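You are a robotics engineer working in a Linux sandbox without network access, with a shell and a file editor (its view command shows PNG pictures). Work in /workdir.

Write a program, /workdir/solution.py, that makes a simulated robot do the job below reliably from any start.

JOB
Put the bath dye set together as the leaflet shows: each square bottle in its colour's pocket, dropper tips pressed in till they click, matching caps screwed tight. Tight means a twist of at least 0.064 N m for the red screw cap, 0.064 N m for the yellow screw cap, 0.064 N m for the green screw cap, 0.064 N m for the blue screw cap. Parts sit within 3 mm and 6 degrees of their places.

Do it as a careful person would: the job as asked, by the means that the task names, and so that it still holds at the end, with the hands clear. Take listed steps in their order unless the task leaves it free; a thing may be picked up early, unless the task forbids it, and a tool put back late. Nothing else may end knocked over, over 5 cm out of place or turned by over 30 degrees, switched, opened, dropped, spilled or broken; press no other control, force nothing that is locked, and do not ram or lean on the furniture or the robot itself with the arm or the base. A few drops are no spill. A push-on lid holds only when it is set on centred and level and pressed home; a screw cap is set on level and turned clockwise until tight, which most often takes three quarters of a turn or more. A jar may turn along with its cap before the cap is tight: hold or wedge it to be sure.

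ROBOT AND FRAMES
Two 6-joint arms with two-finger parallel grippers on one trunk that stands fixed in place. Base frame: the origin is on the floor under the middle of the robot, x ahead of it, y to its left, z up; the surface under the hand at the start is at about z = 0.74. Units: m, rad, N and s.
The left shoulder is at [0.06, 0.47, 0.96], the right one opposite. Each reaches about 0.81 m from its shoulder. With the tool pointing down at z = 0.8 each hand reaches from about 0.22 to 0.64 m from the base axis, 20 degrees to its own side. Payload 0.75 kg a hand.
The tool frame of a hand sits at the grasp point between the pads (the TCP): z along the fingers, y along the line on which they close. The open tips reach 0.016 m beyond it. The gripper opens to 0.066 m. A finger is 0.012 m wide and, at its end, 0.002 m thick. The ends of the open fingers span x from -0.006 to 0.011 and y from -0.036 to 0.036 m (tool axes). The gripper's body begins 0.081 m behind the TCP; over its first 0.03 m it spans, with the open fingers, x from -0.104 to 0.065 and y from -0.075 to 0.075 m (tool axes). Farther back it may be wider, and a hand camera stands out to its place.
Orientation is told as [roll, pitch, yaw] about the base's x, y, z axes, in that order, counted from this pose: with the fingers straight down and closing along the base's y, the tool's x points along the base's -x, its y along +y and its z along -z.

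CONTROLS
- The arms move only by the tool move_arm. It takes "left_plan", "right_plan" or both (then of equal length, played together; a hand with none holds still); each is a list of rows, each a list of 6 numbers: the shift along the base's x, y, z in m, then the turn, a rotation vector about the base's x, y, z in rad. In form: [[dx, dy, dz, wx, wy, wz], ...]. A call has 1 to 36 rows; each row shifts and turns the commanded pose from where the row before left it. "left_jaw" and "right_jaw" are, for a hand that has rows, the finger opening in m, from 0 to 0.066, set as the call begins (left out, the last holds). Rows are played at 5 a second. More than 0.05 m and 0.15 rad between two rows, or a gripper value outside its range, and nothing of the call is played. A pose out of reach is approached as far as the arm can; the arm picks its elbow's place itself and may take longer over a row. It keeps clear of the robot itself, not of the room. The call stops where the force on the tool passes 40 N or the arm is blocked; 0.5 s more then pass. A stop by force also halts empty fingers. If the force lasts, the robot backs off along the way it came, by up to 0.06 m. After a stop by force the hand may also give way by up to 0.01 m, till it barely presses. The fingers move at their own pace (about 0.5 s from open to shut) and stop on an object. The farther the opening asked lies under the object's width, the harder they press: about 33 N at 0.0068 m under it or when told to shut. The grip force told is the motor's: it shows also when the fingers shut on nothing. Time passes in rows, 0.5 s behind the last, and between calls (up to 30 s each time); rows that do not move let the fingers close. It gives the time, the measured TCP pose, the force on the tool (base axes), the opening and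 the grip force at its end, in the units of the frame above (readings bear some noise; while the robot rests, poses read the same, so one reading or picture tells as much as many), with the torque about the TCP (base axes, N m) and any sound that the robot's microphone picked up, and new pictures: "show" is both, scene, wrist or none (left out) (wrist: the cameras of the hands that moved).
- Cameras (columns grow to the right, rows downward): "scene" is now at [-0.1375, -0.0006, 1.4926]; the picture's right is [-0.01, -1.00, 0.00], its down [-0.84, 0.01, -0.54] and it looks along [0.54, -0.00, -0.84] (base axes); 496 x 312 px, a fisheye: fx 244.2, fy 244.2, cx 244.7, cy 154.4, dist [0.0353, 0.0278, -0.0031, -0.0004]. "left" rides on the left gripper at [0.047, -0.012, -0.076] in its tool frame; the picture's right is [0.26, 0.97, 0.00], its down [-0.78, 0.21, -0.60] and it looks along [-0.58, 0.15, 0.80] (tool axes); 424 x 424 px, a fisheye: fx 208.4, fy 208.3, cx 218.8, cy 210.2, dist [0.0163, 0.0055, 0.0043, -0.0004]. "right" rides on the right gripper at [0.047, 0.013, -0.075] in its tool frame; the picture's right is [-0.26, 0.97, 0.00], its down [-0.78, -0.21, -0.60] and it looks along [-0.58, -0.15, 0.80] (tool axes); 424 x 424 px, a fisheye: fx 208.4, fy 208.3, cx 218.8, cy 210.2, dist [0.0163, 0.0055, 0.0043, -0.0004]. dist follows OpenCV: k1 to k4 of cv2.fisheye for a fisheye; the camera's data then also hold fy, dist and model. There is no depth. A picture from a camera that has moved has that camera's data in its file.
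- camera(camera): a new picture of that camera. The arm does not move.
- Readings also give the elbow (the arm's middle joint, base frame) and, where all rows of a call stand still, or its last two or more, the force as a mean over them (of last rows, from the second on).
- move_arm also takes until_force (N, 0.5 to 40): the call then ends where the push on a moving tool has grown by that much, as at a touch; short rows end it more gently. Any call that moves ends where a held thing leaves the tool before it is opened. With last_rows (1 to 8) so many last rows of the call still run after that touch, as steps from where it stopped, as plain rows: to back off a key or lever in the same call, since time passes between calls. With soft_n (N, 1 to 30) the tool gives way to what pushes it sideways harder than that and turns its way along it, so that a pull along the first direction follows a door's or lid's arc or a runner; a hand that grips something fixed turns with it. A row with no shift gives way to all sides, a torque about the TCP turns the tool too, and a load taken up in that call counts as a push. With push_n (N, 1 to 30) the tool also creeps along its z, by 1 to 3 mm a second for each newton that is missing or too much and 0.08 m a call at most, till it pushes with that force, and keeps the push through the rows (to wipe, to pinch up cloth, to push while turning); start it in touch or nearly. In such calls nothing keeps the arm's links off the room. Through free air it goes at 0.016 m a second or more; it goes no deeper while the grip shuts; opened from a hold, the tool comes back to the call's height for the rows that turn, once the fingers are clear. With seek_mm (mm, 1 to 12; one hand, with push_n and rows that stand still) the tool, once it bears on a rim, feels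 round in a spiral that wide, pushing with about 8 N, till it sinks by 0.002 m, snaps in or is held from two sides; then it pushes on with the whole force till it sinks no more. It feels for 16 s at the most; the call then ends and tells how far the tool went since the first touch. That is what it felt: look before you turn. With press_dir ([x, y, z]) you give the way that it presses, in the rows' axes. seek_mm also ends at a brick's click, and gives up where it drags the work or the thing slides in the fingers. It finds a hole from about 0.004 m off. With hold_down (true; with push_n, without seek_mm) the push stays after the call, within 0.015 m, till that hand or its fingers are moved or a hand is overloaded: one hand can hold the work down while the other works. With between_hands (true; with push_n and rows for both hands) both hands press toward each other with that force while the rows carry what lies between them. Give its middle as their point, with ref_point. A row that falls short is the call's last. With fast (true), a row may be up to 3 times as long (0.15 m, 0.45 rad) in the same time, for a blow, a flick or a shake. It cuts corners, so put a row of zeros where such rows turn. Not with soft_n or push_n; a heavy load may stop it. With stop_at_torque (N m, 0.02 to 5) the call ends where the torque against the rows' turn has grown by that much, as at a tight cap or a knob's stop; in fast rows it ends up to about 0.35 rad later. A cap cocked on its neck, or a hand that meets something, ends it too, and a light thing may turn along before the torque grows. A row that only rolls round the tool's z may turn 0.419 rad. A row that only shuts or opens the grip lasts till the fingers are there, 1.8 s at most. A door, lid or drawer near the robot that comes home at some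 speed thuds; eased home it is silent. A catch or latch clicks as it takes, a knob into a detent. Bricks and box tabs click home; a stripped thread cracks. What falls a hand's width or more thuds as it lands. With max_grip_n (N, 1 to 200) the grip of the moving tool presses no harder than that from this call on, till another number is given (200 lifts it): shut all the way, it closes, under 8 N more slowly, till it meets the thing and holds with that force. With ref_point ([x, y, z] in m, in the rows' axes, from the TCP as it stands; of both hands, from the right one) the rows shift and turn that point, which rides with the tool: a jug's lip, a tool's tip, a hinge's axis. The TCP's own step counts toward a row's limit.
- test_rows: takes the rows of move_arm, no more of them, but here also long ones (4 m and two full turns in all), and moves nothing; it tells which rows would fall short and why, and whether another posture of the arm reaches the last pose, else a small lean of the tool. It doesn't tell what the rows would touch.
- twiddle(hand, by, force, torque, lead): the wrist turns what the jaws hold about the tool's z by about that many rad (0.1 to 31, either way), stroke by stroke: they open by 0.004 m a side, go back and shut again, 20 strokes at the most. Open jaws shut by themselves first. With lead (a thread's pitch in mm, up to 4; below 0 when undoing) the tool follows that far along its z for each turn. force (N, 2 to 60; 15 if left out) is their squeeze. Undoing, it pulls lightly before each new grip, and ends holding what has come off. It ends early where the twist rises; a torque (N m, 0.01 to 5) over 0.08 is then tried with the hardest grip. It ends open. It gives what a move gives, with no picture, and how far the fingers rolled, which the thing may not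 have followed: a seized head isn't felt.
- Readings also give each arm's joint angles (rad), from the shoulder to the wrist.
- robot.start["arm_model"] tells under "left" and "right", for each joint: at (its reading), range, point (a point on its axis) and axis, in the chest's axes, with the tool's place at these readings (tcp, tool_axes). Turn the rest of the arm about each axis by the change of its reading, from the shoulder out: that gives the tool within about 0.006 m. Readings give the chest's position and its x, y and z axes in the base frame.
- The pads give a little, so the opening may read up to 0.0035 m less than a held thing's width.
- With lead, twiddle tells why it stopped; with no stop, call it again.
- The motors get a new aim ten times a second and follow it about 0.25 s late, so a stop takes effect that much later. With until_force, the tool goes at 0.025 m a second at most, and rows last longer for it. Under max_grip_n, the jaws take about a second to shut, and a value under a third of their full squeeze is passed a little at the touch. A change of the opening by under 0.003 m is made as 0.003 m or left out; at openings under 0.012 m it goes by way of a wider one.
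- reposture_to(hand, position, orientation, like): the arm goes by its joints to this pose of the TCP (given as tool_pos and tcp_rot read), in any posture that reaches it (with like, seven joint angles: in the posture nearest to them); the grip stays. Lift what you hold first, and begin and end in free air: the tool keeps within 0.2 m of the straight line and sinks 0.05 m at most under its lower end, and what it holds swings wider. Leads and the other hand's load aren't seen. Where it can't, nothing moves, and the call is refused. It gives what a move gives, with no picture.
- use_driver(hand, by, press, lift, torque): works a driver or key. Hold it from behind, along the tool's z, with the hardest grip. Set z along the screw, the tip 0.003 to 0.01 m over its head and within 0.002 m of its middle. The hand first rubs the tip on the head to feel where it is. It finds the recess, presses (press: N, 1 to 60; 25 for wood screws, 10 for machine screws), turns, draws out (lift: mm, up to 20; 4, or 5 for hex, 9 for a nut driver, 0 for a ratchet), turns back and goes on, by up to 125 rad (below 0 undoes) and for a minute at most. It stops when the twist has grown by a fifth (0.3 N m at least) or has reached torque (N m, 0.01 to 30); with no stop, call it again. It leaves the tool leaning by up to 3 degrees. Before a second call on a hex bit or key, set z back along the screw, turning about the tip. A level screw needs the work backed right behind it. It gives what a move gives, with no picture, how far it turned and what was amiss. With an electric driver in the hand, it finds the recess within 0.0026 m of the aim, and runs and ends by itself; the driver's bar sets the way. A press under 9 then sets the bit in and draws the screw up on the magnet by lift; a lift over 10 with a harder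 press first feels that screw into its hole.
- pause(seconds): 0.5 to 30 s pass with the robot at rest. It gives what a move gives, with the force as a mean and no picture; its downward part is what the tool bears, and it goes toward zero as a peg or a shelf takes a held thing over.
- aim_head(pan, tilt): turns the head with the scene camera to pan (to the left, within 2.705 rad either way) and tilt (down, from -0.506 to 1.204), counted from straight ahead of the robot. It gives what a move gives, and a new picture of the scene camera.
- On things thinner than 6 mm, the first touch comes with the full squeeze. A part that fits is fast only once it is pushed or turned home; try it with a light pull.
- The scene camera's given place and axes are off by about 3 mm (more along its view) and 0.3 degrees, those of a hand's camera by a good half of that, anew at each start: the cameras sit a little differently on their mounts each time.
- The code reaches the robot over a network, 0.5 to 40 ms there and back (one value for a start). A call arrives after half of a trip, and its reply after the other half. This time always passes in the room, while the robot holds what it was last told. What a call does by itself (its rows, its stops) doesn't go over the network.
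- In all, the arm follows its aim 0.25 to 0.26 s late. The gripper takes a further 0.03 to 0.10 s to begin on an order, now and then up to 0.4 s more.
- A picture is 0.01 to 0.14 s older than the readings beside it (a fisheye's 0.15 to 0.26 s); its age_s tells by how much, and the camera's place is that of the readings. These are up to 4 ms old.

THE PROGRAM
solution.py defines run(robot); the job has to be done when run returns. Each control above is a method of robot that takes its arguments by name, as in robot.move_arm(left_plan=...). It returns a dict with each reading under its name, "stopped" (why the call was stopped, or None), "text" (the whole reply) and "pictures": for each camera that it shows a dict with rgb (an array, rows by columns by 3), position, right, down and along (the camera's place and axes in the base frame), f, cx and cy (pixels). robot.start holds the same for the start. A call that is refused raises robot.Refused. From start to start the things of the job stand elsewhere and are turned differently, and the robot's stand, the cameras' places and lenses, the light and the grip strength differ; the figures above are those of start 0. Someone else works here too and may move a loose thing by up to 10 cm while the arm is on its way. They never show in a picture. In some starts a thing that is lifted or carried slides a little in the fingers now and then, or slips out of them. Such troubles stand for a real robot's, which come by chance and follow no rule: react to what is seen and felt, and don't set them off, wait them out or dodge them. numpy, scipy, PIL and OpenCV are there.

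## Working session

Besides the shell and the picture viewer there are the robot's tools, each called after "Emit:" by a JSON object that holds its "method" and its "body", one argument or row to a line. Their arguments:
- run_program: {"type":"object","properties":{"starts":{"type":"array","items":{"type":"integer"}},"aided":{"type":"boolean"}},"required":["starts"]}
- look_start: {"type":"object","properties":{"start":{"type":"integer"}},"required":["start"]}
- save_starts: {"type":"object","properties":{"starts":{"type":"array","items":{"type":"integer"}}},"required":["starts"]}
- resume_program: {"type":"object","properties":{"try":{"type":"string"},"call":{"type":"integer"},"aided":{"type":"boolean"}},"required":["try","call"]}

Start 0 reads:
time_s: 0.0
left_tool_pos: [0.3103, 0.1713, 1.0664]
left_tcp_rot: [0.01, 0.007, -0.001]
left_force: [0.6, -0.2, 0.7]
left_moment: [0.03, 0.0, 0.02]
left_finger_gap: 0.0659
left_grasp_force: 0.0
left_joint angles: [0.873, 0.112, 0.0, 1.41, 0.0, 1.634, 0.871]
left_elbow: [0.1189, 0.3991, 1.2521]
right_tool_pos: [0.2668, -0.1133, 1.0739]
right_tcp_rot: [-0.009, 0.003, 0.002]
right_force: [0.0, -1.1, 1.1]
right_moment: [-0.03, 0.03, 0.06]
right_finger_gap: 0.0659
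right_grasp_force: 0.1
right_joint angles: [1.045, 0.192, 0.0, 1.276, 0.0, 1.682, 1.044]
right_elbow: [0.1181, -0.3701, 1.243]
chest position: [0.0001, -0.0, 0.9599]
chest axes: [[1.0, 0.0, 0.0], [0.0, 1.0, 0.0], [0.0, 0.0, 1.0]]
head pan, tilt: [-0.009, 1.002]
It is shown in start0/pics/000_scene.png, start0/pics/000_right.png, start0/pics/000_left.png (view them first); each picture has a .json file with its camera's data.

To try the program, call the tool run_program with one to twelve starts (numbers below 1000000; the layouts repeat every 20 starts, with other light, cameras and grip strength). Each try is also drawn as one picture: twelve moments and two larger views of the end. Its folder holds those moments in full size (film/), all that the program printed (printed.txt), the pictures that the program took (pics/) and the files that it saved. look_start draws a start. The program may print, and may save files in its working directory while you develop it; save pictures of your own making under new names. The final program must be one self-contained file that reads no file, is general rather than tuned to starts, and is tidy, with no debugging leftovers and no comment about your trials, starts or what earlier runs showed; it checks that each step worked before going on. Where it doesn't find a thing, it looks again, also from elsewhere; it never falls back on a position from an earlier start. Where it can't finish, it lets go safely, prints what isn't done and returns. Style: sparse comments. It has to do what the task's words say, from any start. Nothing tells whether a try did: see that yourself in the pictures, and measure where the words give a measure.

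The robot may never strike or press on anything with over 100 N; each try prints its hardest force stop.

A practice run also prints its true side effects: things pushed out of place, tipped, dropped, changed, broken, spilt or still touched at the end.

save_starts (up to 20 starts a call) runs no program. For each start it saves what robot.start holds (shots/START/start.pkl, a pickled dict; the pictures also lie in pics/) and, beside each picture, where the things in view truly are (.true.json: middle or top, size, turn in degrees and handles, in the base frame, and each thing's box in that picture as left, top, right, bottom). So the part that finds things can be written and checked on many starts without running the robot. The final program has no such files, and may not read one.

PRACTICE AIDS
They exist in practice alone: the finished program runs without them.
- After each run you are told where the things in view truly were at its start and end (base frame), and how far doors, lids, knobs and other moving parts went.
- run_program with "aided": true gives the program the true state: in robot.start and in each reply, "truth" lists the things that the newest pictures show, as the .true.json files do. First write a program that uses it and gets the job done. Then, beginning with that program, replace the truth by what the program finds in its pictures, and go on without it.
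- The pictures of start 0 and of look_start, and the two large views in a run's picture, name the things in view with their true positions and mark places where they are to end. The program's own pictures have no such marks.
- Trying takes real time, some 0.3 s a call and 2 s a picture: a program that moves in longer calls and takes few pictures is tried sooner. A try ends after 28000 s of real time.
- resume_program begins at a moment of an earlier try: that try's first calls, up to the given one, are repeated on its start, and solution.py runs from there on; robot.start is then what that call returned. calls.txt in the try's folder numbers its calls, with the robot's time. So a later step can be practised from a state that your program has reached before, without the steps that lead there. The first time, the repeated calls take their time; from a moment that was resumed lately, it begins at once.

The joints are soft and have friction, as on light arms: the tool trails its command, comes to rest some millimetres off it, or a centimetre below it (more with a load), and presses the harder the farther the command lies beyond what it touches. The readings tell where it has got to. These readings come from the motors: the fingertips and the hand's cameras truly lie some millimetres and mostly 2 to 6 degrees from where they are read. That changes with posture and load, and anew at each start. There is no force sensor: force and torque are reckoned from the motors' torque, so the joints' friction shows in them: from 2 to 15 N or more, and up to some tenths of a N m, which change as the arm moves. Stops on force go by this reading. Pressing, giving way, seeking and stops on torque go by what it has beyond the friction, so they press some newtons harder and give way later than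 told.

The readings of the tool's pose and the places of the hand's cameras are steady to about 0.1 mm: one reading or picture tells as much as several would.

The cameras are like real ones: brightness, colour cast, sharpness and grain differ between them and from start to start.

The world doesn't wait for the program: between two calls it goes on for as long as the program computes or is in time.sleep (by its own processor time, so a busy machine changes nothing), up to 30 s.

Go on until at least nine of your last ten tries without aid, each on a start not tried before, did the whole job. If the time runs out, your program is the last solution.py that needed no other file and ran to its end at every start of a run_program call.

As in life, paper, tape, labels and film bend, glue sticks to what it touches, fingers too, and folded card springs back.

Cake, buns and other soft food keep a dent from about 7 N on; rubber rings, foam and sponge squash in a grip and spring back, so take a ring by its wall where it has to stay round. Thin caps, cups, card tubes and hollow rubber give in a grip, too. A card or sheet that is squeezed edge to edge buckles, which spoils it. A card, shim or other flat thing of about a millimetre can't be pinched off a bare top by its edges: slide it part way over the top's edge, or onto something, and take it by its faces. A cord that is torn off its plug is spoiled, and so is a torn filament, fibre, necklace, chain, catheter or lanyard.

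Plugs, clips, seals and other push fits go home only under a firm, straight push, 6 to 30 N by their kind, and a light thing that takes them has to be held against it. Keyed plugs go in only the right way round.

```bash
cd /workdir && ls -laR . | head -50 && cat start0/pics/*.json && nproc && free -g && python3 -c "import cv2, numpy, scipy; print(cv2.__version__, numpy.__version__, scipy.__version__)"; python3 --version
```

```text
.:
total 16
drwxr-xr-x  4 agent agent 4096 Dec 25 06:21 .
drwxr-xr-x 22 root  root  4096 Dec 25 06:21 ..
drwxr-xr-x  2 agent agent 4096 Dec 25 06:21 pics
drwxr-xr-x  3 agent agent 4096 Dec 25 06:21 start0

./pics:
total 8
drwxr-xr-x 2 agent agent 4096 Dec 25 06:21 .
drwxr-xr-x 4 agent agent 4096 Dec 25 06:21 ..

./start0:
total 12
drwxr-xr-x 3 agent agent 4096 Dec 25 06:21 .
drwxr-xr-x 4 agent agent 4096 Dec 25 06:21 ..
drwxr-xr-x 2 agent agent 4096 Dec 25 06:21 pics

./start0/pics:
total 804
drwxr-xr-x 2 agent agent   4096 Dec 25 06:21 .
drwxr-xr-x 3 agent agent   4096 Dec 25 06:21 ..
-rw-r--r-- 1 agent agent    274 Jan  1  1970 000_left.json
-rw-r--r-- 1 agent agent 292044 Jan  1  1970 000_left.png
-rw-r--r-- 1 agent agent    277 Jan  1  1970 000_right.json
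-rw-r--r-- 1 agent agent 277451 Jan  1  1970 000_right.png
-rw-r--r-- 1 agent agent    274 Jan  1  1970 000_scene.json
-rw-r--r-- 1 agent agent 227951 Jan  1  1970 000_scene.png
{"position": [0.2639, 0.1581, 1.1426], "right": [-0.2562, 0.9665, 0.0101], "down": [0.7801, 0.2006, 0.5927], "along": [0.5709, 0.1598, -0.8053], "f": 208.4, "cx": 218.8, "cy": 210.2, "fy": 208.3, "dist": [0.0163, 0.0055, 0.0043, -0.0004], "model": "fisheye", "age_s": 0.183}{"position": [0.2204, -0.1004, 1.1496], "right": [0.2532, 0.9673, -0.0116], "down": [0.7789, -0.1967, 0.5955], "along": [0.5737, -0.1598, -0.8032], "f": 208.4, "cx": 218.8, "cy": 210.2, "fy": 208.3, "dist": [0.0163, 0.0055, 0.0043, -0.0004], "model": "fisheye", "age_s": 0.204}{"position": [-0.1375, -0.0006, 1.4926], "right": [-0.009, -1.0, 0.0], "down": [-0.8426, 0.0075, -0.5384], "along": [0.5384, -0.0048, -0.8427], "f": 244.2, "cx": 244.7, "cy": 154.4, "fy": 244.2, "dist": [0.0353, 0.0278, -0.0031, -0.0004], "model": "fisheye", "age_s": 0.235}2
               total        used        free      shared  buff/cache   available
Mem:               3           0           3           0           0           3
Swap:              0           0           0
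4.12.0 2.3.5 1.16.1
Python 3.13.15
```

View /workdir/start0/pics/000_scene.png

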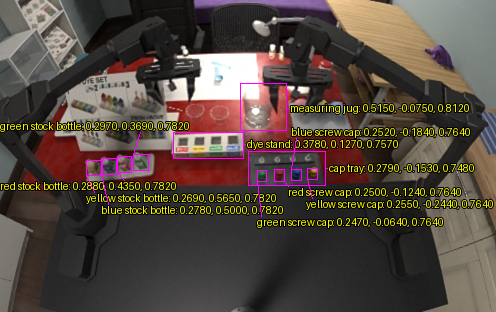

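View /workdir/start0/pics/000_right.png

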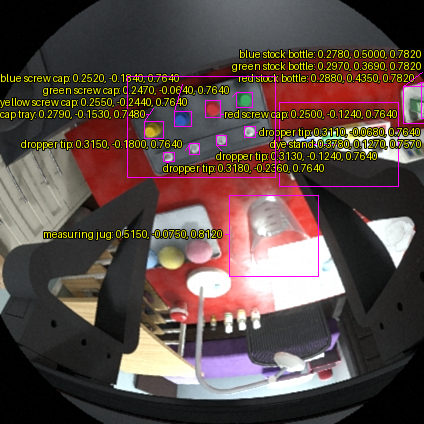

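View /workdir/start0/pics/000_left.png

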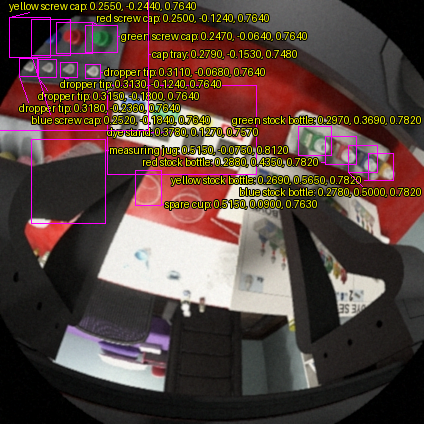

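Emit:
{"method": "save_starts", "body": {
  "starts": [0,1,2,3,4,5,6,7,8,9,10,11,12,13,14,15,16,17,18,19]
}}

```text
shots/0: start.pkl, pics/000_scene.true.json, pics/000_right.true.json, pics/000_left.true.json
shots/1: start.pkl, pics/000_scene.true.json, pics/000_right.true.json, pics/000_left.true.json
shots/2: start.pkl, pics/000_scene.true.json, pics/000_right.true.json, pics/000_left.true.json
shots/3: start.pkl, pics/000_scene.true.json, pics/000_right.true.json, pics/000_left.true.json
shots/4: start.pkl, pics/000_scene.true.json, pics/000_right.true.json, pics/000_left.true.json
shots/5: start.pkl, pics/000_scene.true.json, pics/000_right.true.json, pics/000_left.true.json
shots/6: start.pkl, pics/000_scene.true.json, pics/000_right.true.json, pics/000_left.true.json
shots/7: start.pkl, pics/000_scene.true.json, pics/000_right.true.json, pics/000_left.true.json
shots/8: start.pkl, pics/000_scene.true.json, pics/000_right.true.json, pics/000_left.true.json
shots/9: start.pkl, pics/000_scene.true.json, pics/000_right.true.json, pics/000_left.true.json
shots/10: start.pkl, pics/000_scene.true.json, pics/000_right.true.json, pics/000_left.true.json
shots/11: start.pkl, pics/000_scene.true.json, pics/000_right.true.json, pics/000_left.true.json
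shots/12: start.pkl, pics/000_scene.true.json, pics/000_right.true.json, pics/000_left.true.json
shots/13: start.pkl, pics/000_scene.true.json, pics/000_right.true.json, pics/000_left.true.json
shots/14: start.pkl, pics/000_scene.true.json, pics/000_right.true.json, pics/000_left.true.json
shots/15: start.pkl, pics/000_scene.true.json, pics/000_right.true.json, pics/000_left.true.json
shots/16: start.pkl, pics/000_scene.true.json, pics/000_right.true.json, pics/000_left.true.json
shots/17: start.pkl, pics/000_scene.true.json, pics/000_right.true.json, pics/000_left.true.json
shots/18: start.pkl, pics/000_scene.true.json, pics/000_right.true.json, pics/000_left.true.json
shots/19: start.pkl, pics/000_scene.true.json, pics/000_right.true.json, pics/000_left.true.json
```

Emit:
{"method": "look_start", "body": {
  "start": 1
}}

```text
time_s: 0.0
left_tool_pos: [0.2759, 0.091, 1.0819]
left_tcp_rot: [0.01, 0.007, -0.002]
left_force: [-0.7, -0.4, 0.9]
left_moment: [0.02, 0.0, -0.04]
left_finger_gap: 0.066
left_grasp_force: 0.1
left_joint angles: [1.052, 0.291, 0.0, 1.108, 0.002, 1.756, 1.051]
left_elbow: [0.1311, 0.3459, 1.2299]
right_tool_pos: [0.3224, -0.1467, 1.0594]
right_tcp_rot: [-0.009, 0.005, 0.0]
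right_force: [-0.4, 0.7, 0.3]
right_moment: [-0.01, 0.02, 0.02]
right_finger_gap: 0.066
right_grasp_force: 0.1
right_joint angles: [0.888, 0.204, 0.0, 1.309, 0.0, 1.639, 0.888]
right_elbow: [0.1348, -0.3779, 1.2421]
chest position: [0.0001, -0.0001, 0.96]
chest axes: [[1.0, -0.0002, 0.0], [0.0002, 1.0, 0.0], [0.0, 0.0, 1.0]]
head pan, tilt: [0.56, 0.817]
pictures: runs/002_start1/pics/000_scene.png, runs/002_start1/pics/000_right.png, runs/002_start1/pics/000_left.png
```

```bash
cd /workdir && ls -R shots/0 runs; cat shots/0/pics/*.true.json; python3 -c "
import pickle
s=pickle.load(open('shots/0/start.pkl','rb'))
for k,v in s.items():
    if k=='pictures':
        for c,p in v.items(): print(c,{a:(b if a!='rgb' else b.shape) for a,b in p.items()})
    else: print(k,':',v)
"
```

```text
runs:
002_start1

runs/002_start1:
pics

runs/002_start1/pics:
000_left.json
000_left.png
000_right.json
000_right.png
000_scene.json
000_scene.png

shots/0:
pics
start.pkl

shots/0/pics:
000_left.json
000_left.png
000_left.true.json
000_right.json
000_right.png
000_right.true.json
000_scene.json
000_scene.png
000_scene.true.json
{"time_s": 0.0, "things": [{"name": "dye stand", "centre": [0.378, 0.127, 0.757], "size": [0.26, 0.084, 0.034], "yaw": -88.0, "tilt": 0, "foot_top_z": [0.74, 0.774], "box": [107, 85, 256, 174]}, {"name": "red stock bottle", "centre": [0.288, 0.435, 0.782], "size": [0.034, 0.034, 0.076], "yaw": -79.0, "tilt": 0, "foot_top_z": [0.744, 0.82], "box": [325, 136, 356, 164]}, {"name": "yellow stock bottle", "centre": [0.269, 0.565, 0.782], "size": [0.034, 0.034, 0.076], "yaw": -87.0, "tilt": 0, "foot_top_z": [0.744, 0.82], "box": [368, 153, 393, 180]}, {"name": "green stock bottle", "centre": [0.297, 0.369, 0.782], "size": [0.034, 0.034, 0.076], "yaw": -78.0, "tilt":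 0, "foot_top_z": [0.744, 0.82], "box": [298, 126, 331, 155]}, {"name": "blue stock bottle", "centre": [0.278, 0.5, 0.782], "size": [0.034, 0.034, 0.076], "yaw": -84.0, "tilt": 0, "foot_top_z": [0.744, 0.82], "box": [348, 145, 377, 172]}, {"name": "dropper tip", "centre": [0.311, -0.068, 0.764], "size": [0.02, 0.02, 0.032], "yaw": -88.0, "tilt": 0, "foot_top_z": [0.748, 0.779], "box": [85, 64, 100, 78]}, {"name": "red screw cap", "centre": [0.25, -0.124, 0.764], "size": [0.028, 0.028, 0.041], "yaw": -88.0, "tilt": 0, "foot_top_z": [0.744, 0.785], "box": [56, 22, 92, 53]}, {"name": "dropper tip", "centre": [0.313, -0.124, 0.764], "size": [0.02, 0.02, 0.032], "yaw": -88.0, "tilt": 0, "foot_top_z": [0.748, 0.779], "box": [60, 62, 77, 77]}, {"name": "yellow screw cap", "centre": [0.255, -0.244, 0.764], "size": [0.028, 0.028, 0.041], "yaw": -88.0, "tilt": 0, "foot_top_z": [0.744, 0.785], "box": [9, 17, 50, 57]}, {"name": "dropper tip", "centre": [0.315, -0.18, 0.764], "size": [0.02, 0.02, 0.032], "yaw": -88.0, "tilt": 0, "foot_top_z": [0.748, 0.779], "box": [38, 59, 56, 77]}, {"name": "green screw cap", "centre": [0.247, -0.064, 0.764], "size": [0.028, 0.028, 0.041], "yaw": -88.0, "tilt": 0, "foot_top_z": [0.744, 0.785], "box": [85, 25, 117, 52]}, {"name": "dropper tip", "centre": [0.318, -0.236, 0.764], "size": [0.02, 0.02, 0.032], "yaw": -88.0, "tilt": 0, "foot_top_z": [0.748, 0.779], "box": [19, 58, 37, 76]}, {"name": "blue screw cap", "centre": [0.252, -0.184, 0.764], "size": [0.028, 0.028, 0.041], "yaw": -88.0, "tilt": 0, "foot_top_z": [0.744, 0.785], "box": [31, 19, 70, 55]}, {"name": "cap tray", "centre": [0.279, -0.153, 0.748], "size": [0.26, 0.14, 0.016], "yaw": -88.0, "tilt": 0, "foot_top_z": [0.74, 0.756], "box": [-16, -25, 148, 130]}, {"name": "measuring jug", "centre":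 [0.515, -0.075, 0.812], "size": [0.173, 0.12, 0.145], "yaw": -90.0, "tilt": 0, "foot_top_z": [0.74, 0.885], "handles": [[0.515, -0.155, 0.82]], "box": [31, 139, 105, 223]}, {"name": "spare cup", "centre": [0.515, 0.09, 0.763], "size": [0.069, 0.069, 0.047], "yaw": -90.0, "tilt": 0, "foot_top_z": [0.74, 0.787], "box": [135, 170, 161, 205]}]}{"time_s": 0.0, "things": [{"name": "dye stand", "centre": [0.378, 0.127, 0.757], "size": [0.26, 0.084, 0.034], "yaw": -88.0, "tilt": 0, "foot_top_z": [0.74, 0.774], "box": [279, 102, 398, 186]}, {"name": "red stock bottle", "centre": [0.288, 0.435, 0.782], "size": [0.034, 0.034, 0.076], "yaw": -79.0, "tilt": 0, "foot_top_z": [0.744, 0.82], "box": [421, 82, 453, 118]}, {"name": "yellow stock bottle", "centre": [0.269, 0.565, 0.782], "size": [0.034, 0.034, 0.076], "yaw": -87.0, "tilt": 0, "foot_top_z": [0.744, 0.82]}, {"name": "green stock bottle", "centre": [0.297, 0.369, 0.782], "size": [0.034, 0.034, 0.076], "yaw": -78.0, "tilt": 0, "foot_top_z": [0.744, 0.82], "box": [403, 86, 442, 123]}, {"name": "blue stock bottle", "centre": [0.278, 0.5, 0.782], "size": [0.034, 0.034, 0.076], "yaw": -84.0, "tilt": 0, "foot_top_z": [0.744, 0.82], "box": [437, 85, 450, 106]}, {"name": "dropper tip", "centre": [0.311, -0.068, 0.764], "size": [0.02, 0.02, 0.032], "yaw": -88.0, "tilt": 0, "foot_top_z": [0.748, 0.779], "box": [244, 126, 255, 137]}, {"name": "red screw cap", "centre": [0.25, -0.124, 0.764], "size": [0.028, 0.028, 0.041], "yaw": -88.0, "tilt": 0, "foot_top_z": [0.744, 0.785], "box": [205, 100, 220, 117]}, {"name": "dropper tip", "centre": [0.313, -0.124, 0.764], "size": [0.02, 0.02, 0.032], "yaw": -88.0, "tilt": 0, "foot_top_z": [0.748, 0.779], "box": [216, 135, 226, 145]}, {"name": "yellow screw cap", "centre": [0.255, -0.244, 0.764],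 "size": [0.028, 0.028, 0.041], "yaw": -88.0, "tilt": 0, "foot_top_z": [0.744, 0.785], "box": [144, 121, 163, 138]}, {"name": "dropper tip", "centre": [0.315, -0.18, 0.764], "size": [0.02, 0.02, 0.032], "yaw": -88.0, "tilt": 0, "foot_top_z": [0.748, 0.779], "box": [189, 143, 199, 154]}, {"name": "green screw cap", "centre": [0.247, -0.064, 0.764], "size": [0.028, 0.028, 0.041], "yaw": -88.0, "tilt": 0, "foot_top_z": [0.744, 0.785], "box": [236, 92, 252, 107]}, {"name": "dropper tip", "centre": [0.318, -0.236, 0.764], "size": [0.02, 0.02, 0.032], "yaw": -88.0, "tilt": 0, "foot_top_z": [0.748, 0.779], "box": [163, 152, 174, 161]}, {"name": "blue screw cap", "centre": [0.252, -0.184, 0.764], "size": [0.028, 0.028, 0.041], "yaw": -88.0, "tilt": 0, "foot_top_z": [0.744, 0.785], "box": [174, 111, 191, 126]}, {"name": "cap tray", "centre": [0.279, -0.153, 0.748], "size": [0.26, 0.14, 0.016], "yaw": -88.0, "tilt": 0, "foot_top_z": [0.74, 0.756], "box": [127, 76, 275, 177]}, {"name": "measuring jug", "centre": [0.515, -0.075, 0.812], "size": [0.173, 0.12, 0.145], "yaw": -90.0, "tilt": 0, "foot_top_z": [0.74, 0.885], "handles": [[0.515, -0.155, 0.82]], "box": [229, 195, 318, 276]}, {"name": "spare cup", "centre": [0.515, 0.09, 0.763], "size": [0.069, 0.069, 0.047], "yaw": -90.0, "tilt": 0, "foot_top_z": [0.74, 0.787]}]}{"time_s": 0.0, "things": [{"name": "dye stand", "centre": [0.378, 0.127, 0.757], "size": [0.26, 0.084, 0.034], "yaw": -88.0, "tilt": 0, "foot_top_z": [0.74, 0.774], "box": [173, 132, 243, 158]}, {"name": "red stock bottle", "centre": [0.288, 0.435, 0.782], "size": [0.034, 0.034, 0.076], "yaw": -79.0, "tilt": 0, "foot_top_z": [0.744, 0.82], "box": [117, 156, 131, 172]}, {"name": "yellow stock bottle", "centre": [0.269, 0.565, 0.782], "size": [0.034, 0.034, 0.076], "yaw":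 -87.0, "tilt": 0, "foot_top_z": [0.744, 0.82], "box": [86, 160, 102, 175]}, {"name": "green stock bottle", "centre": [0.297, 0.369, 0.782], "size": [0.034, 0.034, 0.076], "yaw": -78.0, "tilt": 0, "foot_top_z": [0.744, 0.82], "box": [133, 154, 148, 170]}, {"name": "blue stock bottle", "centre": [0.278, 0.5, 0.782], "size": [0.034, 0.034, 0.076], "yaw": -84.0, "tilt": 0, "foot_top_z": [0.744, 0.82], "box": [101, 158, 116, 174]}, {"name": "dropper tip", "centre": [0.311, -0.068, 0.764], "size": [0.02, 0.02, 0.032], "yaw": -88.0, "tilt": 0, "foot_top_z": [0.748, 0.779]}, {"name": "red screw cap", "centre": [0.25, -0.124, 0.764], "size": [0.028, 0.028, 0.041], "yaw": -88.0, "tilt": 0, "foot_top_z": [0.744, 0.785], "box": [274, 169, 284, 181]}, {"name": "dropper tip", "centre": [0.313, -0.124, 0.764], "size": [0.02, 0.02, 0.032], "yaw": -88.0, "tilt": 0, "foot_top_z": [0.748, 0.779]}, {"name": "yellow screw cap", "centre": [0.255, -0.244, 0.764], "size": [0.028, 0.028, 0.041], "yaw": -88.0, "tilt": 0, "foot_top_z": [0.744, 0.785], "box": [307, 168, 317, 179]}, {"name": "dropper tip", "centre": [0.315, -0.18, 0.764], "size": [0.02, 0.02, 0.032], "yaw": -88.0, "tilt": 0, "foot_top_z": [0.748, 0.779]}, {"name": "green screw cap", "centre": [0.247, -0.064, 0.764], "size": [0.028, 0.028, 0.041], "yaw": -88.0, "tilt": 0, "foot_top_z": [0.744, 0.785], "box": [257, 170, 266, 181]}, {"name": "dropper tip", "centre": [0.318, -0.236, 0.764], "size": [0.02, 0.02, 0.032], "yaw": -88.0, "tilt": 0, "foot_top_z": [0.748, 0.779]}, {"name": "blue screw cap", "centre": [0.252, -0.184, 0.764], "size": [0.028, 0.028, 0.041], "yaw": -88.0, "tilt": 0, "foot_top_z": [0.744, 0.785], "box": [291, 169, 301, 180]}, {"name": "cap tray", "centre": [0.279, -0.153, 0.748], "size": [0.26, 0.14, 0.016], "yaw":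 -88.0, "tilt": 0, "foot_top_z": [0.74, 0.756], "box": [248, 151, 325, 185]}, {"name": "measuring jug", "centre": [0.515, -0.075, 0.812], "size": [0.173, 0.12, 0.145], "yaw": -90.0, "tilt": 0, "foot_top_z": [0.74, 0.885], "handles": [[0.515, -0.155, 0.82]], "box": [240, 83, 286, 130]}, {"name": "spare cup", "centre": [0.515, 0.09, 0.763], "size": [0.069, 0.069, 0.047], "yaw": -90.0, "tilt": 0, "foot_top_z": [0.74, 0.787]}]}stopped : None
text : time_s: 0.0
left_tool_pos: [0.3103, 0.1713, 1.0664]
left_tcp_rot: [0.01, 0.007, -0.001]
left_force: [0.6, -0.2, 0.7]
left_moment: [0.03, 0.0, 0.02]
left_finger_gap: 0.0659
left_grasp_force: 0.0
left_joint angles: [0.873, 0.112, 0.0, 1.41, 0.0, 1.634, 0.871]
left_elbow: [0.1189, 0.3991, 1.2521]
right_tool_pos: [0.2668, -0.1133, 1.0739]
right_tcp_rot: [-0.009, 0.003, 0.002]
right_force: [0.0, -1.1, 1.1]
right_moment: [-0.03, 0.03, 0.06]
right_finger_gap: 0.0659
right_grasp_force: 0.1
right_joint angles: [1.045, 0.192, 0.0, 1.276, 0.0, 1.682, 1.044]
right_elbow: [0.1181, -0.3701, 1.243]
chest position: [0.0001, -0.0, 0.9599]
chest axes: [[1.0, 0.0, 0.0], [0.0, 1.0, 0.0], [0.0, 0.0, 1.0]]
head pan, tilt: [-0.009, 1.002]
time_s : 0.0
left_tool_pos : [0.3103, 0.1713, 1.0664]
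left_tcp_rot : [0.01, 0.007, -0.001]
left_force : [0.6, -0.2, 0.7]
left_moment : [0.03, 0.0, 0.02]
left_finger_gap : 0.0659
left_grasp_force : 0.0
left_joint angles : [0.873, 0.112, 0.0, 1.41, 0.0, 1.634, 0.871]
left_elbow : [0.1189, 0.3991, 1.2521]
right_tool_pos : [0.2668, -0.1133, 1.0739]
right_tcp_rot : [-0.009, 0.003, 0.002]
right_force : [0.0, -1.1, 1.1]
right_moment : [-0.03, 0.03, 0.06]
right_finger_gap : 0.0659
right_grasp_force : 0.1
right_joint angles : [1.045, 0.192, 0.0, 1.276, 0.0, 1.682, 1.044]
right_elbow : [0.1181, -0.3701, 1.243]
chest position : [0.0001, -0.0, 0.9599]
chest axes : [[1.0, 0.0, 0.0], [0.0, 1.0, 0.0], [0.0, 0.0, 1.0]]
head pan, tilt : [-0.009, 1.002]
scene {'position': array([-1.3750e-01, -6.0000e-04,  1.4926e+00]), 'right': array([-0.009, -1.   ,  0.   ]), 'down': array([-0.8426,  0.0075, -0.5384]), 'along': array([ 0.5384, -0.0048, -0.8427]), 'f': 244.2, 'cx': 244.7, 'cy': 154.4, 'fy': 244.2, 'dist': array([ 0.0353,  0.0278, -0.0031, -0.0004]), 'model': 'fisheye', 'age_s': 0.235, 'rgb': (312, 496, 3)}
right {'position': array([ 0.2204, -0.1004,  1.1496]), 'right': array([ 0.2532,  0.9673, -0.0116]), 'down': array([ 0.7789, -0.1967,  0.5955]), 'along': array([ 0.5737, -0.1598, -0.8032]), 'f': 208.4, 'cx': 218.8, 'cy': 210.2, 'fy': 208.3, 'dist': array([ 0.0163,  0.0055,  0.0043, -0.0004]), 'model': 'fisheye', 'age_s': 0.204, 'rgb': (424, 424, 3)}
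left {'position': array([0.2639, 0.1581, 1.1426]), 'right': array([-0.2562,  0.9665,  0.0101]), 'down': array([0.7801, 0.2006, 0.5927]), 'along': array([ 0.5709,  0.1598, -0.8053]), 'f': 208.4, 'cx': 218.8, 'cy': 210.2, 'fy': 208.3, 'dist': array([ 0.0163,  0.0055,  0.0043, -0.0004]), 'model': 'fisheye', 'age_s': 0.183, 'rgb': (424, 424, 3)}
arm_model : {'left': {'at': [0.87319, 0.11153, 0.0, 1.4097, -0.00017, 1.63293, 0.87127], 'range': [[-3.05433, 3.05433], [-1.81514, 1.22173], [0.0, 0.0], [0.03491, 3.10669], [-3.05433, 3.05433], [-1.8326, 2.19911], [-3.05433, 3.05433]], 'point': [[0.06, 0.47, -0.048], [0.06, 0.47, 0.0], [0.06, 0.47, 0.0], [0.1195, 0.399, 0.2915], [0.2478, 0.246, 0.3014], [0.3119, 0.1694, 0.3064], [0.3111, 0.1704, 0.2016]], 'axis': [[0.0, 0.0, -1.0], [0.7664, 0.6424, 0.0], [0.0, 0.0, 0.0], [0.7664, 0.6424, 0.0], [-0.6416, 0.7655, -0.0495], [0.7664, 0.6424, 0.0001], [0.008, -0.0098, 0.9999]], 'slides': [False, False, False, False, False, False, False], 'tcp': [0.3104, 0.1714, 0.1066], 'tool_axes': [[-1.0, 0.0011, 0.0073], [0.0012, 1.0, 0.0098], [-0.0073, 0.0098, -0.9999]]}, 'right': {'at': [1.0458, 0.19268, 0.0, 1.27653, -0.00035, 1.6832, 1.04353], 'range': [[-3.05433, 3.05433], [-1.81514, 1.22173], [0.0, 0.0], [0.03491, 3.10669], [-3.05433, 3.05433], [-1.8326, 2.19911], [-3.05433, 3.05433]], 'point': [[0.06, -0.47, -0.0481], [0.06, -0.47, 0.0], [0.06, -0.47, 0.0], [0.1181, -0.3697, 0.283], [0.2178, -0.1975, 0.3033], [0.2676, -0.1114, 0.3135], [0.2671, -0.1124, 0.2088]], 'axis': [[0.0, 0.0, 1.0], [-0.8654, 0.5011, 0.0], [0.0, 0.0, 0.0], [-0.8654, 0.5011, 0.0], [0.4985, 0.8609, 0.1015], [-0.8654, 0.5012, -0.0004], [-0.0051, -0.0095, -0.9999]], 'slides': [False, False, False, False, False, False, False], 'tcp': [0.2667, -0.1133, 0.1138], 'tool_axes': [[-1.0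, -0.0016, 0.0043], [-0.0016, 1.0, -0.0095], [-0.0043, -0.0095, -0.9999]]}}
```

View /workdir/runs/002_start1/pics/000_scene.png

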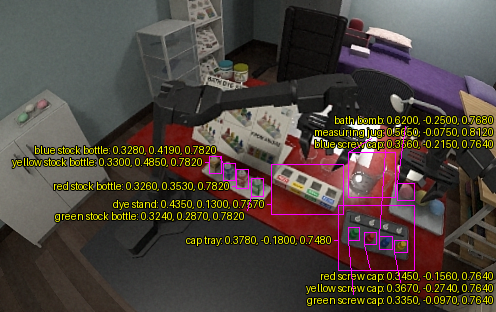

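```bash
cd /workdir && mkdir -p tools view && cat > tools/lay.py <<'E'
import json,glob,pickle
for s in range(20):
    T={}
    for c in ['scene','left','right']:
        for t in json.load(open(f'shots/{s}/pics/000_{c}.true.json'))['things']:
            T[(t['name'],tuple(t['centre']))]=t
    st=pickle.load(open(f'shots/{s}/start.pkl','rb'))
    print('---',s,st['head pan, tilt'],st['left_tool_pos'],st['right_tool_pos'])
    print('; '.join(f"{k[0].replace(' stock bottle','B').replace(' screw cap','C').replace('dropper ','')} {k[1][0]:.3f},{k[1][1]:.3f}"+(f",{t['yaw']:.0f}" if 'cap' not in k[0][-3:] and 'tip' not in k[0] else '') for k,t in sorted(T.items())))
E
python3 tools/lay.py
python3 -c "
import cv2,numpy as np
im=cv2.imread('shots/0/pics/000_scene.png'); cv2.imwrite('view/a.png',cv2.resize(im[40:220,40:360],None,fx=4.5,fy=4.5,interpolation=cv2.INTER_CUBIC))
ims=[cv2.imread(f'shots/{s}/pics/000_scene.png') for s in range(20)]
cv2.imwrite('view/b.png',np.vstack([np.hstack(ims[i*4:i*4+4]) for i in range(5)]))
"
```

```text
--- 0 [-0.009, 1.002] [0.3103, 0.1713, 1.0664] [0.2668, -0.1133, 1.0739]
blueC 0.252,-0.184; blueB 0.278,0.500,-84; cap tray 0.279,-0.153,-88; tip 0.311,-0.068; tip 0.313,-0.124; tip 0.315,-0.180; tip 0.318,-0.236; dye stand 0.378,0.127,-88; greenC 0.247,-0.064; greenB 0.297,0.369,-78; measuring jug 0.515,-0.075,-90; redC 0.250,-0.124; redB 0.288,0.435,-79; spare cup 0.515,0.090,-90; yellowC 0.255,-0.244; yellowB 0.269,0.565,-87
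--- 1 [0.56, 0.817] [0.2759, 0.091, 1.0819] [0.3224, -0.1467, 1.0594]
bath bomb 0.620,-0.250,-90; blueC 0.356,-0.215; blueB 0.328,0.419,-94; cap tray 0.378,-0.180,-80; tip 0.398,-0.091; tip 0.408,-0.146; tip 0.418,-0.202; tip 0.428,-0.257; dye stand 0.435,0.130,-90; greenC 0.335,-0.097; greenB 0.324,0.287,-88; measuring jug 0.565,-0.075,-90; redC 0.345,-0.156; redB 0.326,0.353,-89; yellowC 0.367,-0.274; yellowB 0.330,0.485,-97
--- 2 [-0.133, 0.763] [0.3538, 0.0075, 0.9603] [0.4063, -0.4336, 0.9843]
blueC 0.306,-0.361; blueB 0.253,0.323,-92; cap tray 0.331,-0.329,-85; tip 0.358,-0.242; tip 0.363,-0.298; tip 0.368,-0.354; tip 0.373,-0.409; dye stand 0.337,-0.031,-89; greenC 0.295,-0.242; greenB 0.252,0.191,-86; redC 0.300,-0.301; redB 0.252,0.257,-87; spare cup 0.515,-0.060,-90; spare cup 0.530,0.040,-90; yellowC 0.311,-0.421; yellowB 0.253,0.389,-95
--- 3 [0.098, 0.852] [0.352, 0.0391, 1.0146] [0.4294, -0.3682, 1.0382]
bath bomb 0.620,-0.350,-90; blueC 0.357,-0.324; blueB 0.304,0.361,-91; cap tray 0.382,-0.292,-86; tip 0.410,-0.205; tip 0.415,-0.261; tip 0.419,-0.317; tip 0.424,-0.373; dye stand 0.397,0.025,-87; greenC 0.347,-0.204; greenB 0.306,0.229,-85; measuring jug 0.565,-0.175,-90; redC 0.352,-0.264; redB 0.305,0.295,-86; yellowC 0.361,-0.383; yellowB 0.303,0.427,-94
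--- 4 [0.435, 1.091] [0.395, 0.1371, 0.9621] [0.3246, -0.1415, 1.0306]
blueC 0.288,-0.217; blueB 0.276,0.494,-103; tip 0.342,-0.281; tip 0.351,-0.225; tip 0.359,-0.170; tip 0.368,-0.115; dye stand 0.371,0.123,-94; greenC 0.307,-0.099; greenB 0.251,0.364,-97; measuring jug 0.515,-0.075,-90; redC 0.298,-0.158; redB 0.263,0.429,-98; spare cup 0.515,0.090,-90; spare cup 0.530,0.190,-90; yellowC 0.278,-0.276; yellowB 0.288,0.559,-106
--- 5 [0.417, 1.124] [0.3473, 0.0654, 0.9609] [0.4185, -0.328, 1.0712]
blueC 0.357,-0.308; blueB 0.382,0.366,-92; bottle tray 0.382,0.333,-90; cap tray 0.385,-0.277,-90; tip 0.419,-0.193; tip 0.420,-0.305; tip 0.420,-0.249; tip 0.421,-0.361; dye stand 0.467,0.019,-93; greenC 0.356,-0.188; greenB 0.382,0.234,-86; redC 0.357,-0.248; redB 0.382,0.300,-87; spare cup 0.615,-0.010,-90; yellowC 0.358,-0.368; yellowB 0.382,0.432,-95
--- 6 [-0.176, 0.55] [0.3433, 0.0864, 0.9972] [0.4424, -0.3175, 1.0051]
blueC 0.387,-0.271; blueB 0.360,0.411,-87; cap tray 0.420,-0.247,-100; tip 0.439,-0.335; tip 0.449,-0.280; tip 0.459,-0.225; tip 0.469,-0.170; drying tray 0.632,-0.375,-90; dye stand 0.440,0.071,-92; greenC 0.408,-0.153; greenB 0.370,0.279,-81; measuring jug 0.615,-0.125,-90; redC 0.397,-0.212; redB 0.365,0.345,-82; yellowC 0.376,-0.330; yellowB 0.354,0.476,-90
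--- 7 [0.145, 1.168] [0.3535, -0.0168, 0.9605] [0.381, -0.4572, 1.0236]
blueC 0.271,-0.387; blueB 0.220,0.327,-90; tip 0.333,-0.441; tip 0.334,-0.385; tip 0.334,-0.329; tip 0.334,-0.273; dye stand 0.331,-0.030,-94; greenC 0.271,-0.267; greenB 0.225,0.195,-84; measuring jug 0.465,-0.225,-90; redC 0.271,-0.327; redB 0.222,0.261,-85; spare cup 0.465,-0.060,-90; spare cup 0.480,0.040,-90; yellowC 0.270,-0.447; yellowB 0.217,0.393,-93
--- 8 [0.421, 1.122] [0.272, 0.0998, 1.0702] [0.3325, -0.122, 1.0442]
bath bomb 0.520,-0.250,-90; blueC 0.230,-0.213; blueB 0.221,0.464,-84; cap tray 0.259,-0.183,-91; tip 0.291,-0.268; tip 0.293,-0.212; tip 0.294,-0.156; tip 0.296,-0.100; dye stand 0.329,0.126,-88; greenC 0.233,-0.093; greenB 0.238,0.333,-78; measuring jug 0.465,-0.075,-90; redC 0.231,-0.153; redB 0.229,0.398,-79; yellowC 0.228,-0.273; yellowB 0.212,0.529,-87
--- 9 [0.651, 1.201] [0.367, 0.2008, 1.0435] [0.279, -0.0798, 1.0658]
blueC 0.275,-0.184; blueB 0.290,0.537,-89; cap tray 0.303,-0.154,-90; tip 0.338,-0.238; tip 0.338,-0.182; tip 0.338,-0.126; tip 0.338,-0.070; dye stand 0.334,0.168,91; greenC 0.275,-0.064; greenB 0.296,0.405,-83; redC 0.275,-0.124; redB 0.293,0.471,-84; spare cup 0.515,0.140,-90; spare cup 0.530,0.240,-90; yellowC 0.275,-0.244; yellowB 0.287,0.603,-92
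--- 10 [0.539, 1.201] [0.2837, 0.0629, 1.0902] [0.3953, -0.255, 1.0446]
bath bomb 0.520,-0.300,-90; blueC 0.239,-0.251; blueB 0.220,0.451,-88; cap tray 0.264,-0.218,-84; tip 0.289,-0.130; tip 0.295,-0.186; tip 0.302,-0.242; tip 0.308,-0.297; dye stand 0.322,0.069,-89; greenC 0.226,-0.131; greenB 0.228,0.319,-82; measuring jug 0.465,-0.125,-90; redC 0.232,-0.191; redB 0.224,0.385,-83; yellowC 0.246,-0.310; yellowB 0.215,0.517,-91
--- 11 [0.353, 0.88] [0.391, 0.2473, 0.997] [0.3494, -0.0564, 0.962]
blueC 0.266,-0.183; blueB 0.239,0.549,-92; cap tray 0.292,-0.151,-86; tip 0.321,-0.065; tip 0.325,-0.121; tip 0.329,-0.177; tip 0.332,-0.233; dye stand 0.332,0.166,-89; greenC 0.258,-0.063; greenB 0.239,0.417,-86; measuring jug 0.465,-0.025,-90; redC 0.262,-0.123; redB 0.239,0.483,-87; spare cup 0.480,0.240,-90; yellowC 0.270,-0.243; yellowB 0.239,0.615,-95
--- 12 [0.101, 0.904] [0.342, 0.0936, 1.0354] [0.3597, -0.2126, 1.0273]
blueC 0.355,-0.244; blueB 0.365,0.408,-83; cap tray 0.384,-0.214,-91; tip 0.418,-0.298; tip 0.418,-0.242; tip 0.419,-0.186; tip 0.420,-0.130; dye stand 0.477,0.076,-89; greenC 0.357,-0.124; greenB 0.386,0.278,-77; measuring jug 0.615,-0.125,-90; redC 0.356,-0.184; redB 0.376,0.343,-78; spare cup 0.615,0.040,-90; yellowC 0.355,-0.304; yellowB 0.354,0.473,-86
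--- 13 [0.19, 0.96] [0.3418, 0.0922, 0.9897] [0.3592, -0.2147, 1.0304]
blueC 0.450,-0.302; blueB 0.441,0.392,-88; bottle tray 0.443,0.359,-86; cap tray 0.479,-0.273,-93; tip 0.510,-0.359; tip 0.513,-0.303; tip 0.516,-0.247; tip 0.518,-0.191; dye stand 0.512,0.023,-90; greenC 0.456,-0.182; greenB 0.450,0.260,-82; measuring jug 0.665,-0.175,-90; redC 0.453,-0.242; redB 0.445,0.326,-83; yellowC 0.447,-0.362; yellowB 0.436,0.458,-91
--- 14 [-0.065, 0.902] [0.3334, 0.1198, 1.0261] [0.3324, -0.1199, 1.0099]
blueC 0.317,-0.234; blueB 0.309,0.458,-85; cap tray 0.345,-0.205,-92; tip 0.378,-0.290; tip 0.380,-0.234; tip 0.381,-0.178; tip 0.383,-0.122; dye stand 0.435,0.130,-90; greenC 0.320,-0.114; greenB 0.324,0.327,-79; measuring jug 0.565,-0.075,-90; redC 0.318,-0.174; redB 0.316,0.393,-80; spare cup 0.565,0.090,-90; yellowC 0.315,-0.294; yellowB 0.301,0.524,-88
--- 15 [0.202, 1.012] [0.352, 0.0341, 0.961] [0.3439, -0.2386, 1.0442]
blueC 0.364,-0.306; blueB 0.320,0.386,-100; cap tray 0.390,-0.274,-86; tip 0.419,-0.187; tip 0.423,-0.243; tip 0.427,-0.299; tip 0.431,-0.355; dye stand 0.435,0.030,-90; greenC 0.355,-0.186; greenB 0.301,0.256,-94; redC 0.360,-0.246; redB 0.311,0.321,-95; spare cup 0.565,-0.010,-90; spare cup 0.580,0.090,-90; yellowC 0.369,-0.365; yellowB 0.330,0.452,-103
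--- 16 [0.07, 0.909] [0.3518, 0.0363, 0.9609] [0.4266, -0.3717, 1.0472]
blueC 0.387,-0.300; blueB 0.362,0.347,-86; cap tray 0.423,-0.280,-108; tip 0.430,-0.371; tip 0.448,-0.317; tip 0.465,-0.264; tip 0.483,-0.211; dye stand 0.467,0.021,-96; greenC 0.425,-0.186; greenB 0.375,0.216,-80; redC 0.406,-0.243; redB 0.369,0.282,-81; spare cup 0.615,-0.010,-90; spare cup 0.630,0.090,-90; yellowC 0.368,-0.357; yellowB 0.355,0.413,-89
--- 17 [0.279, 0.869] [0.3483, 0.0607, 0.9824] [0.4605, -0.3822, 1.0121]
bath bomb 0.670,-0.350,-90; blueC 0.364,-0.326; blueB 0.390,0.388,-93; cap tray 0.388,-0.293,-82; tip 0.411,-0.205; tip 0.419,-0.260; tip 0.426,-0.316; tip 0.433,-0.371; drying tray 0.632,-0.425,-90; dye stand 0.480,0.026,-96; greenC 0.348,-0.207; greenB 0.388,0.256,-87; redC 0.356,-0.267; redB 0.389,0.322,-88; yellowC 0.372,-0.386; yellowB 0.390,0.454,-96
--- 18 [0.229, 0.613] [0.3236, 0.1453, 1.0148] [0.3255, -0.1399, 1.0246]
blueC 0.291,-0.180; blueB 0.297,0.471,-98; cap tray 0.322,-0.153,-95; tip 0.349,-0.240; tip 0.354,-0.184; tip 0.359,-0.128; tip 0.364,-0.072; dye stand 0.385,0.130,-90; greenC 0.302,-0.061; greenB 0.284,0.340,-92; measuring jug 0.515,-0.075,-90; redC 0.297,-0.120; redB 0.291,0.405,-93; spare cup 0.515,0.090,-90; yellowC 0.286,-0.240; yellowB 0.304,0.537,-101
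--- 19 [0.014, 1.183] [0.3392, 0.1031, 1.0382] [0.3144, -0.1631, 1.0577]
blueC 0.388,-0.268; blueB 0.384,0.405,-100; cap tray 0.423,-0.246,-106; tip 0.435,-0.336; tip 0.450,-0.282; tip 0.465,-0.228; tip 0.480,-0.175; dye stand 0.477,0.078,-92; greenC 0.420,-0.152; greenB 0.365,0.274,-94; measuring jug 0.615,-0.125,-90; redC 0.404,-0.210; redB 0.375,0.339,-95; spare cup 0.615,0.040,-90; yellowC 0.372,-0.325; yellowB 0.394,0.470,-103
```

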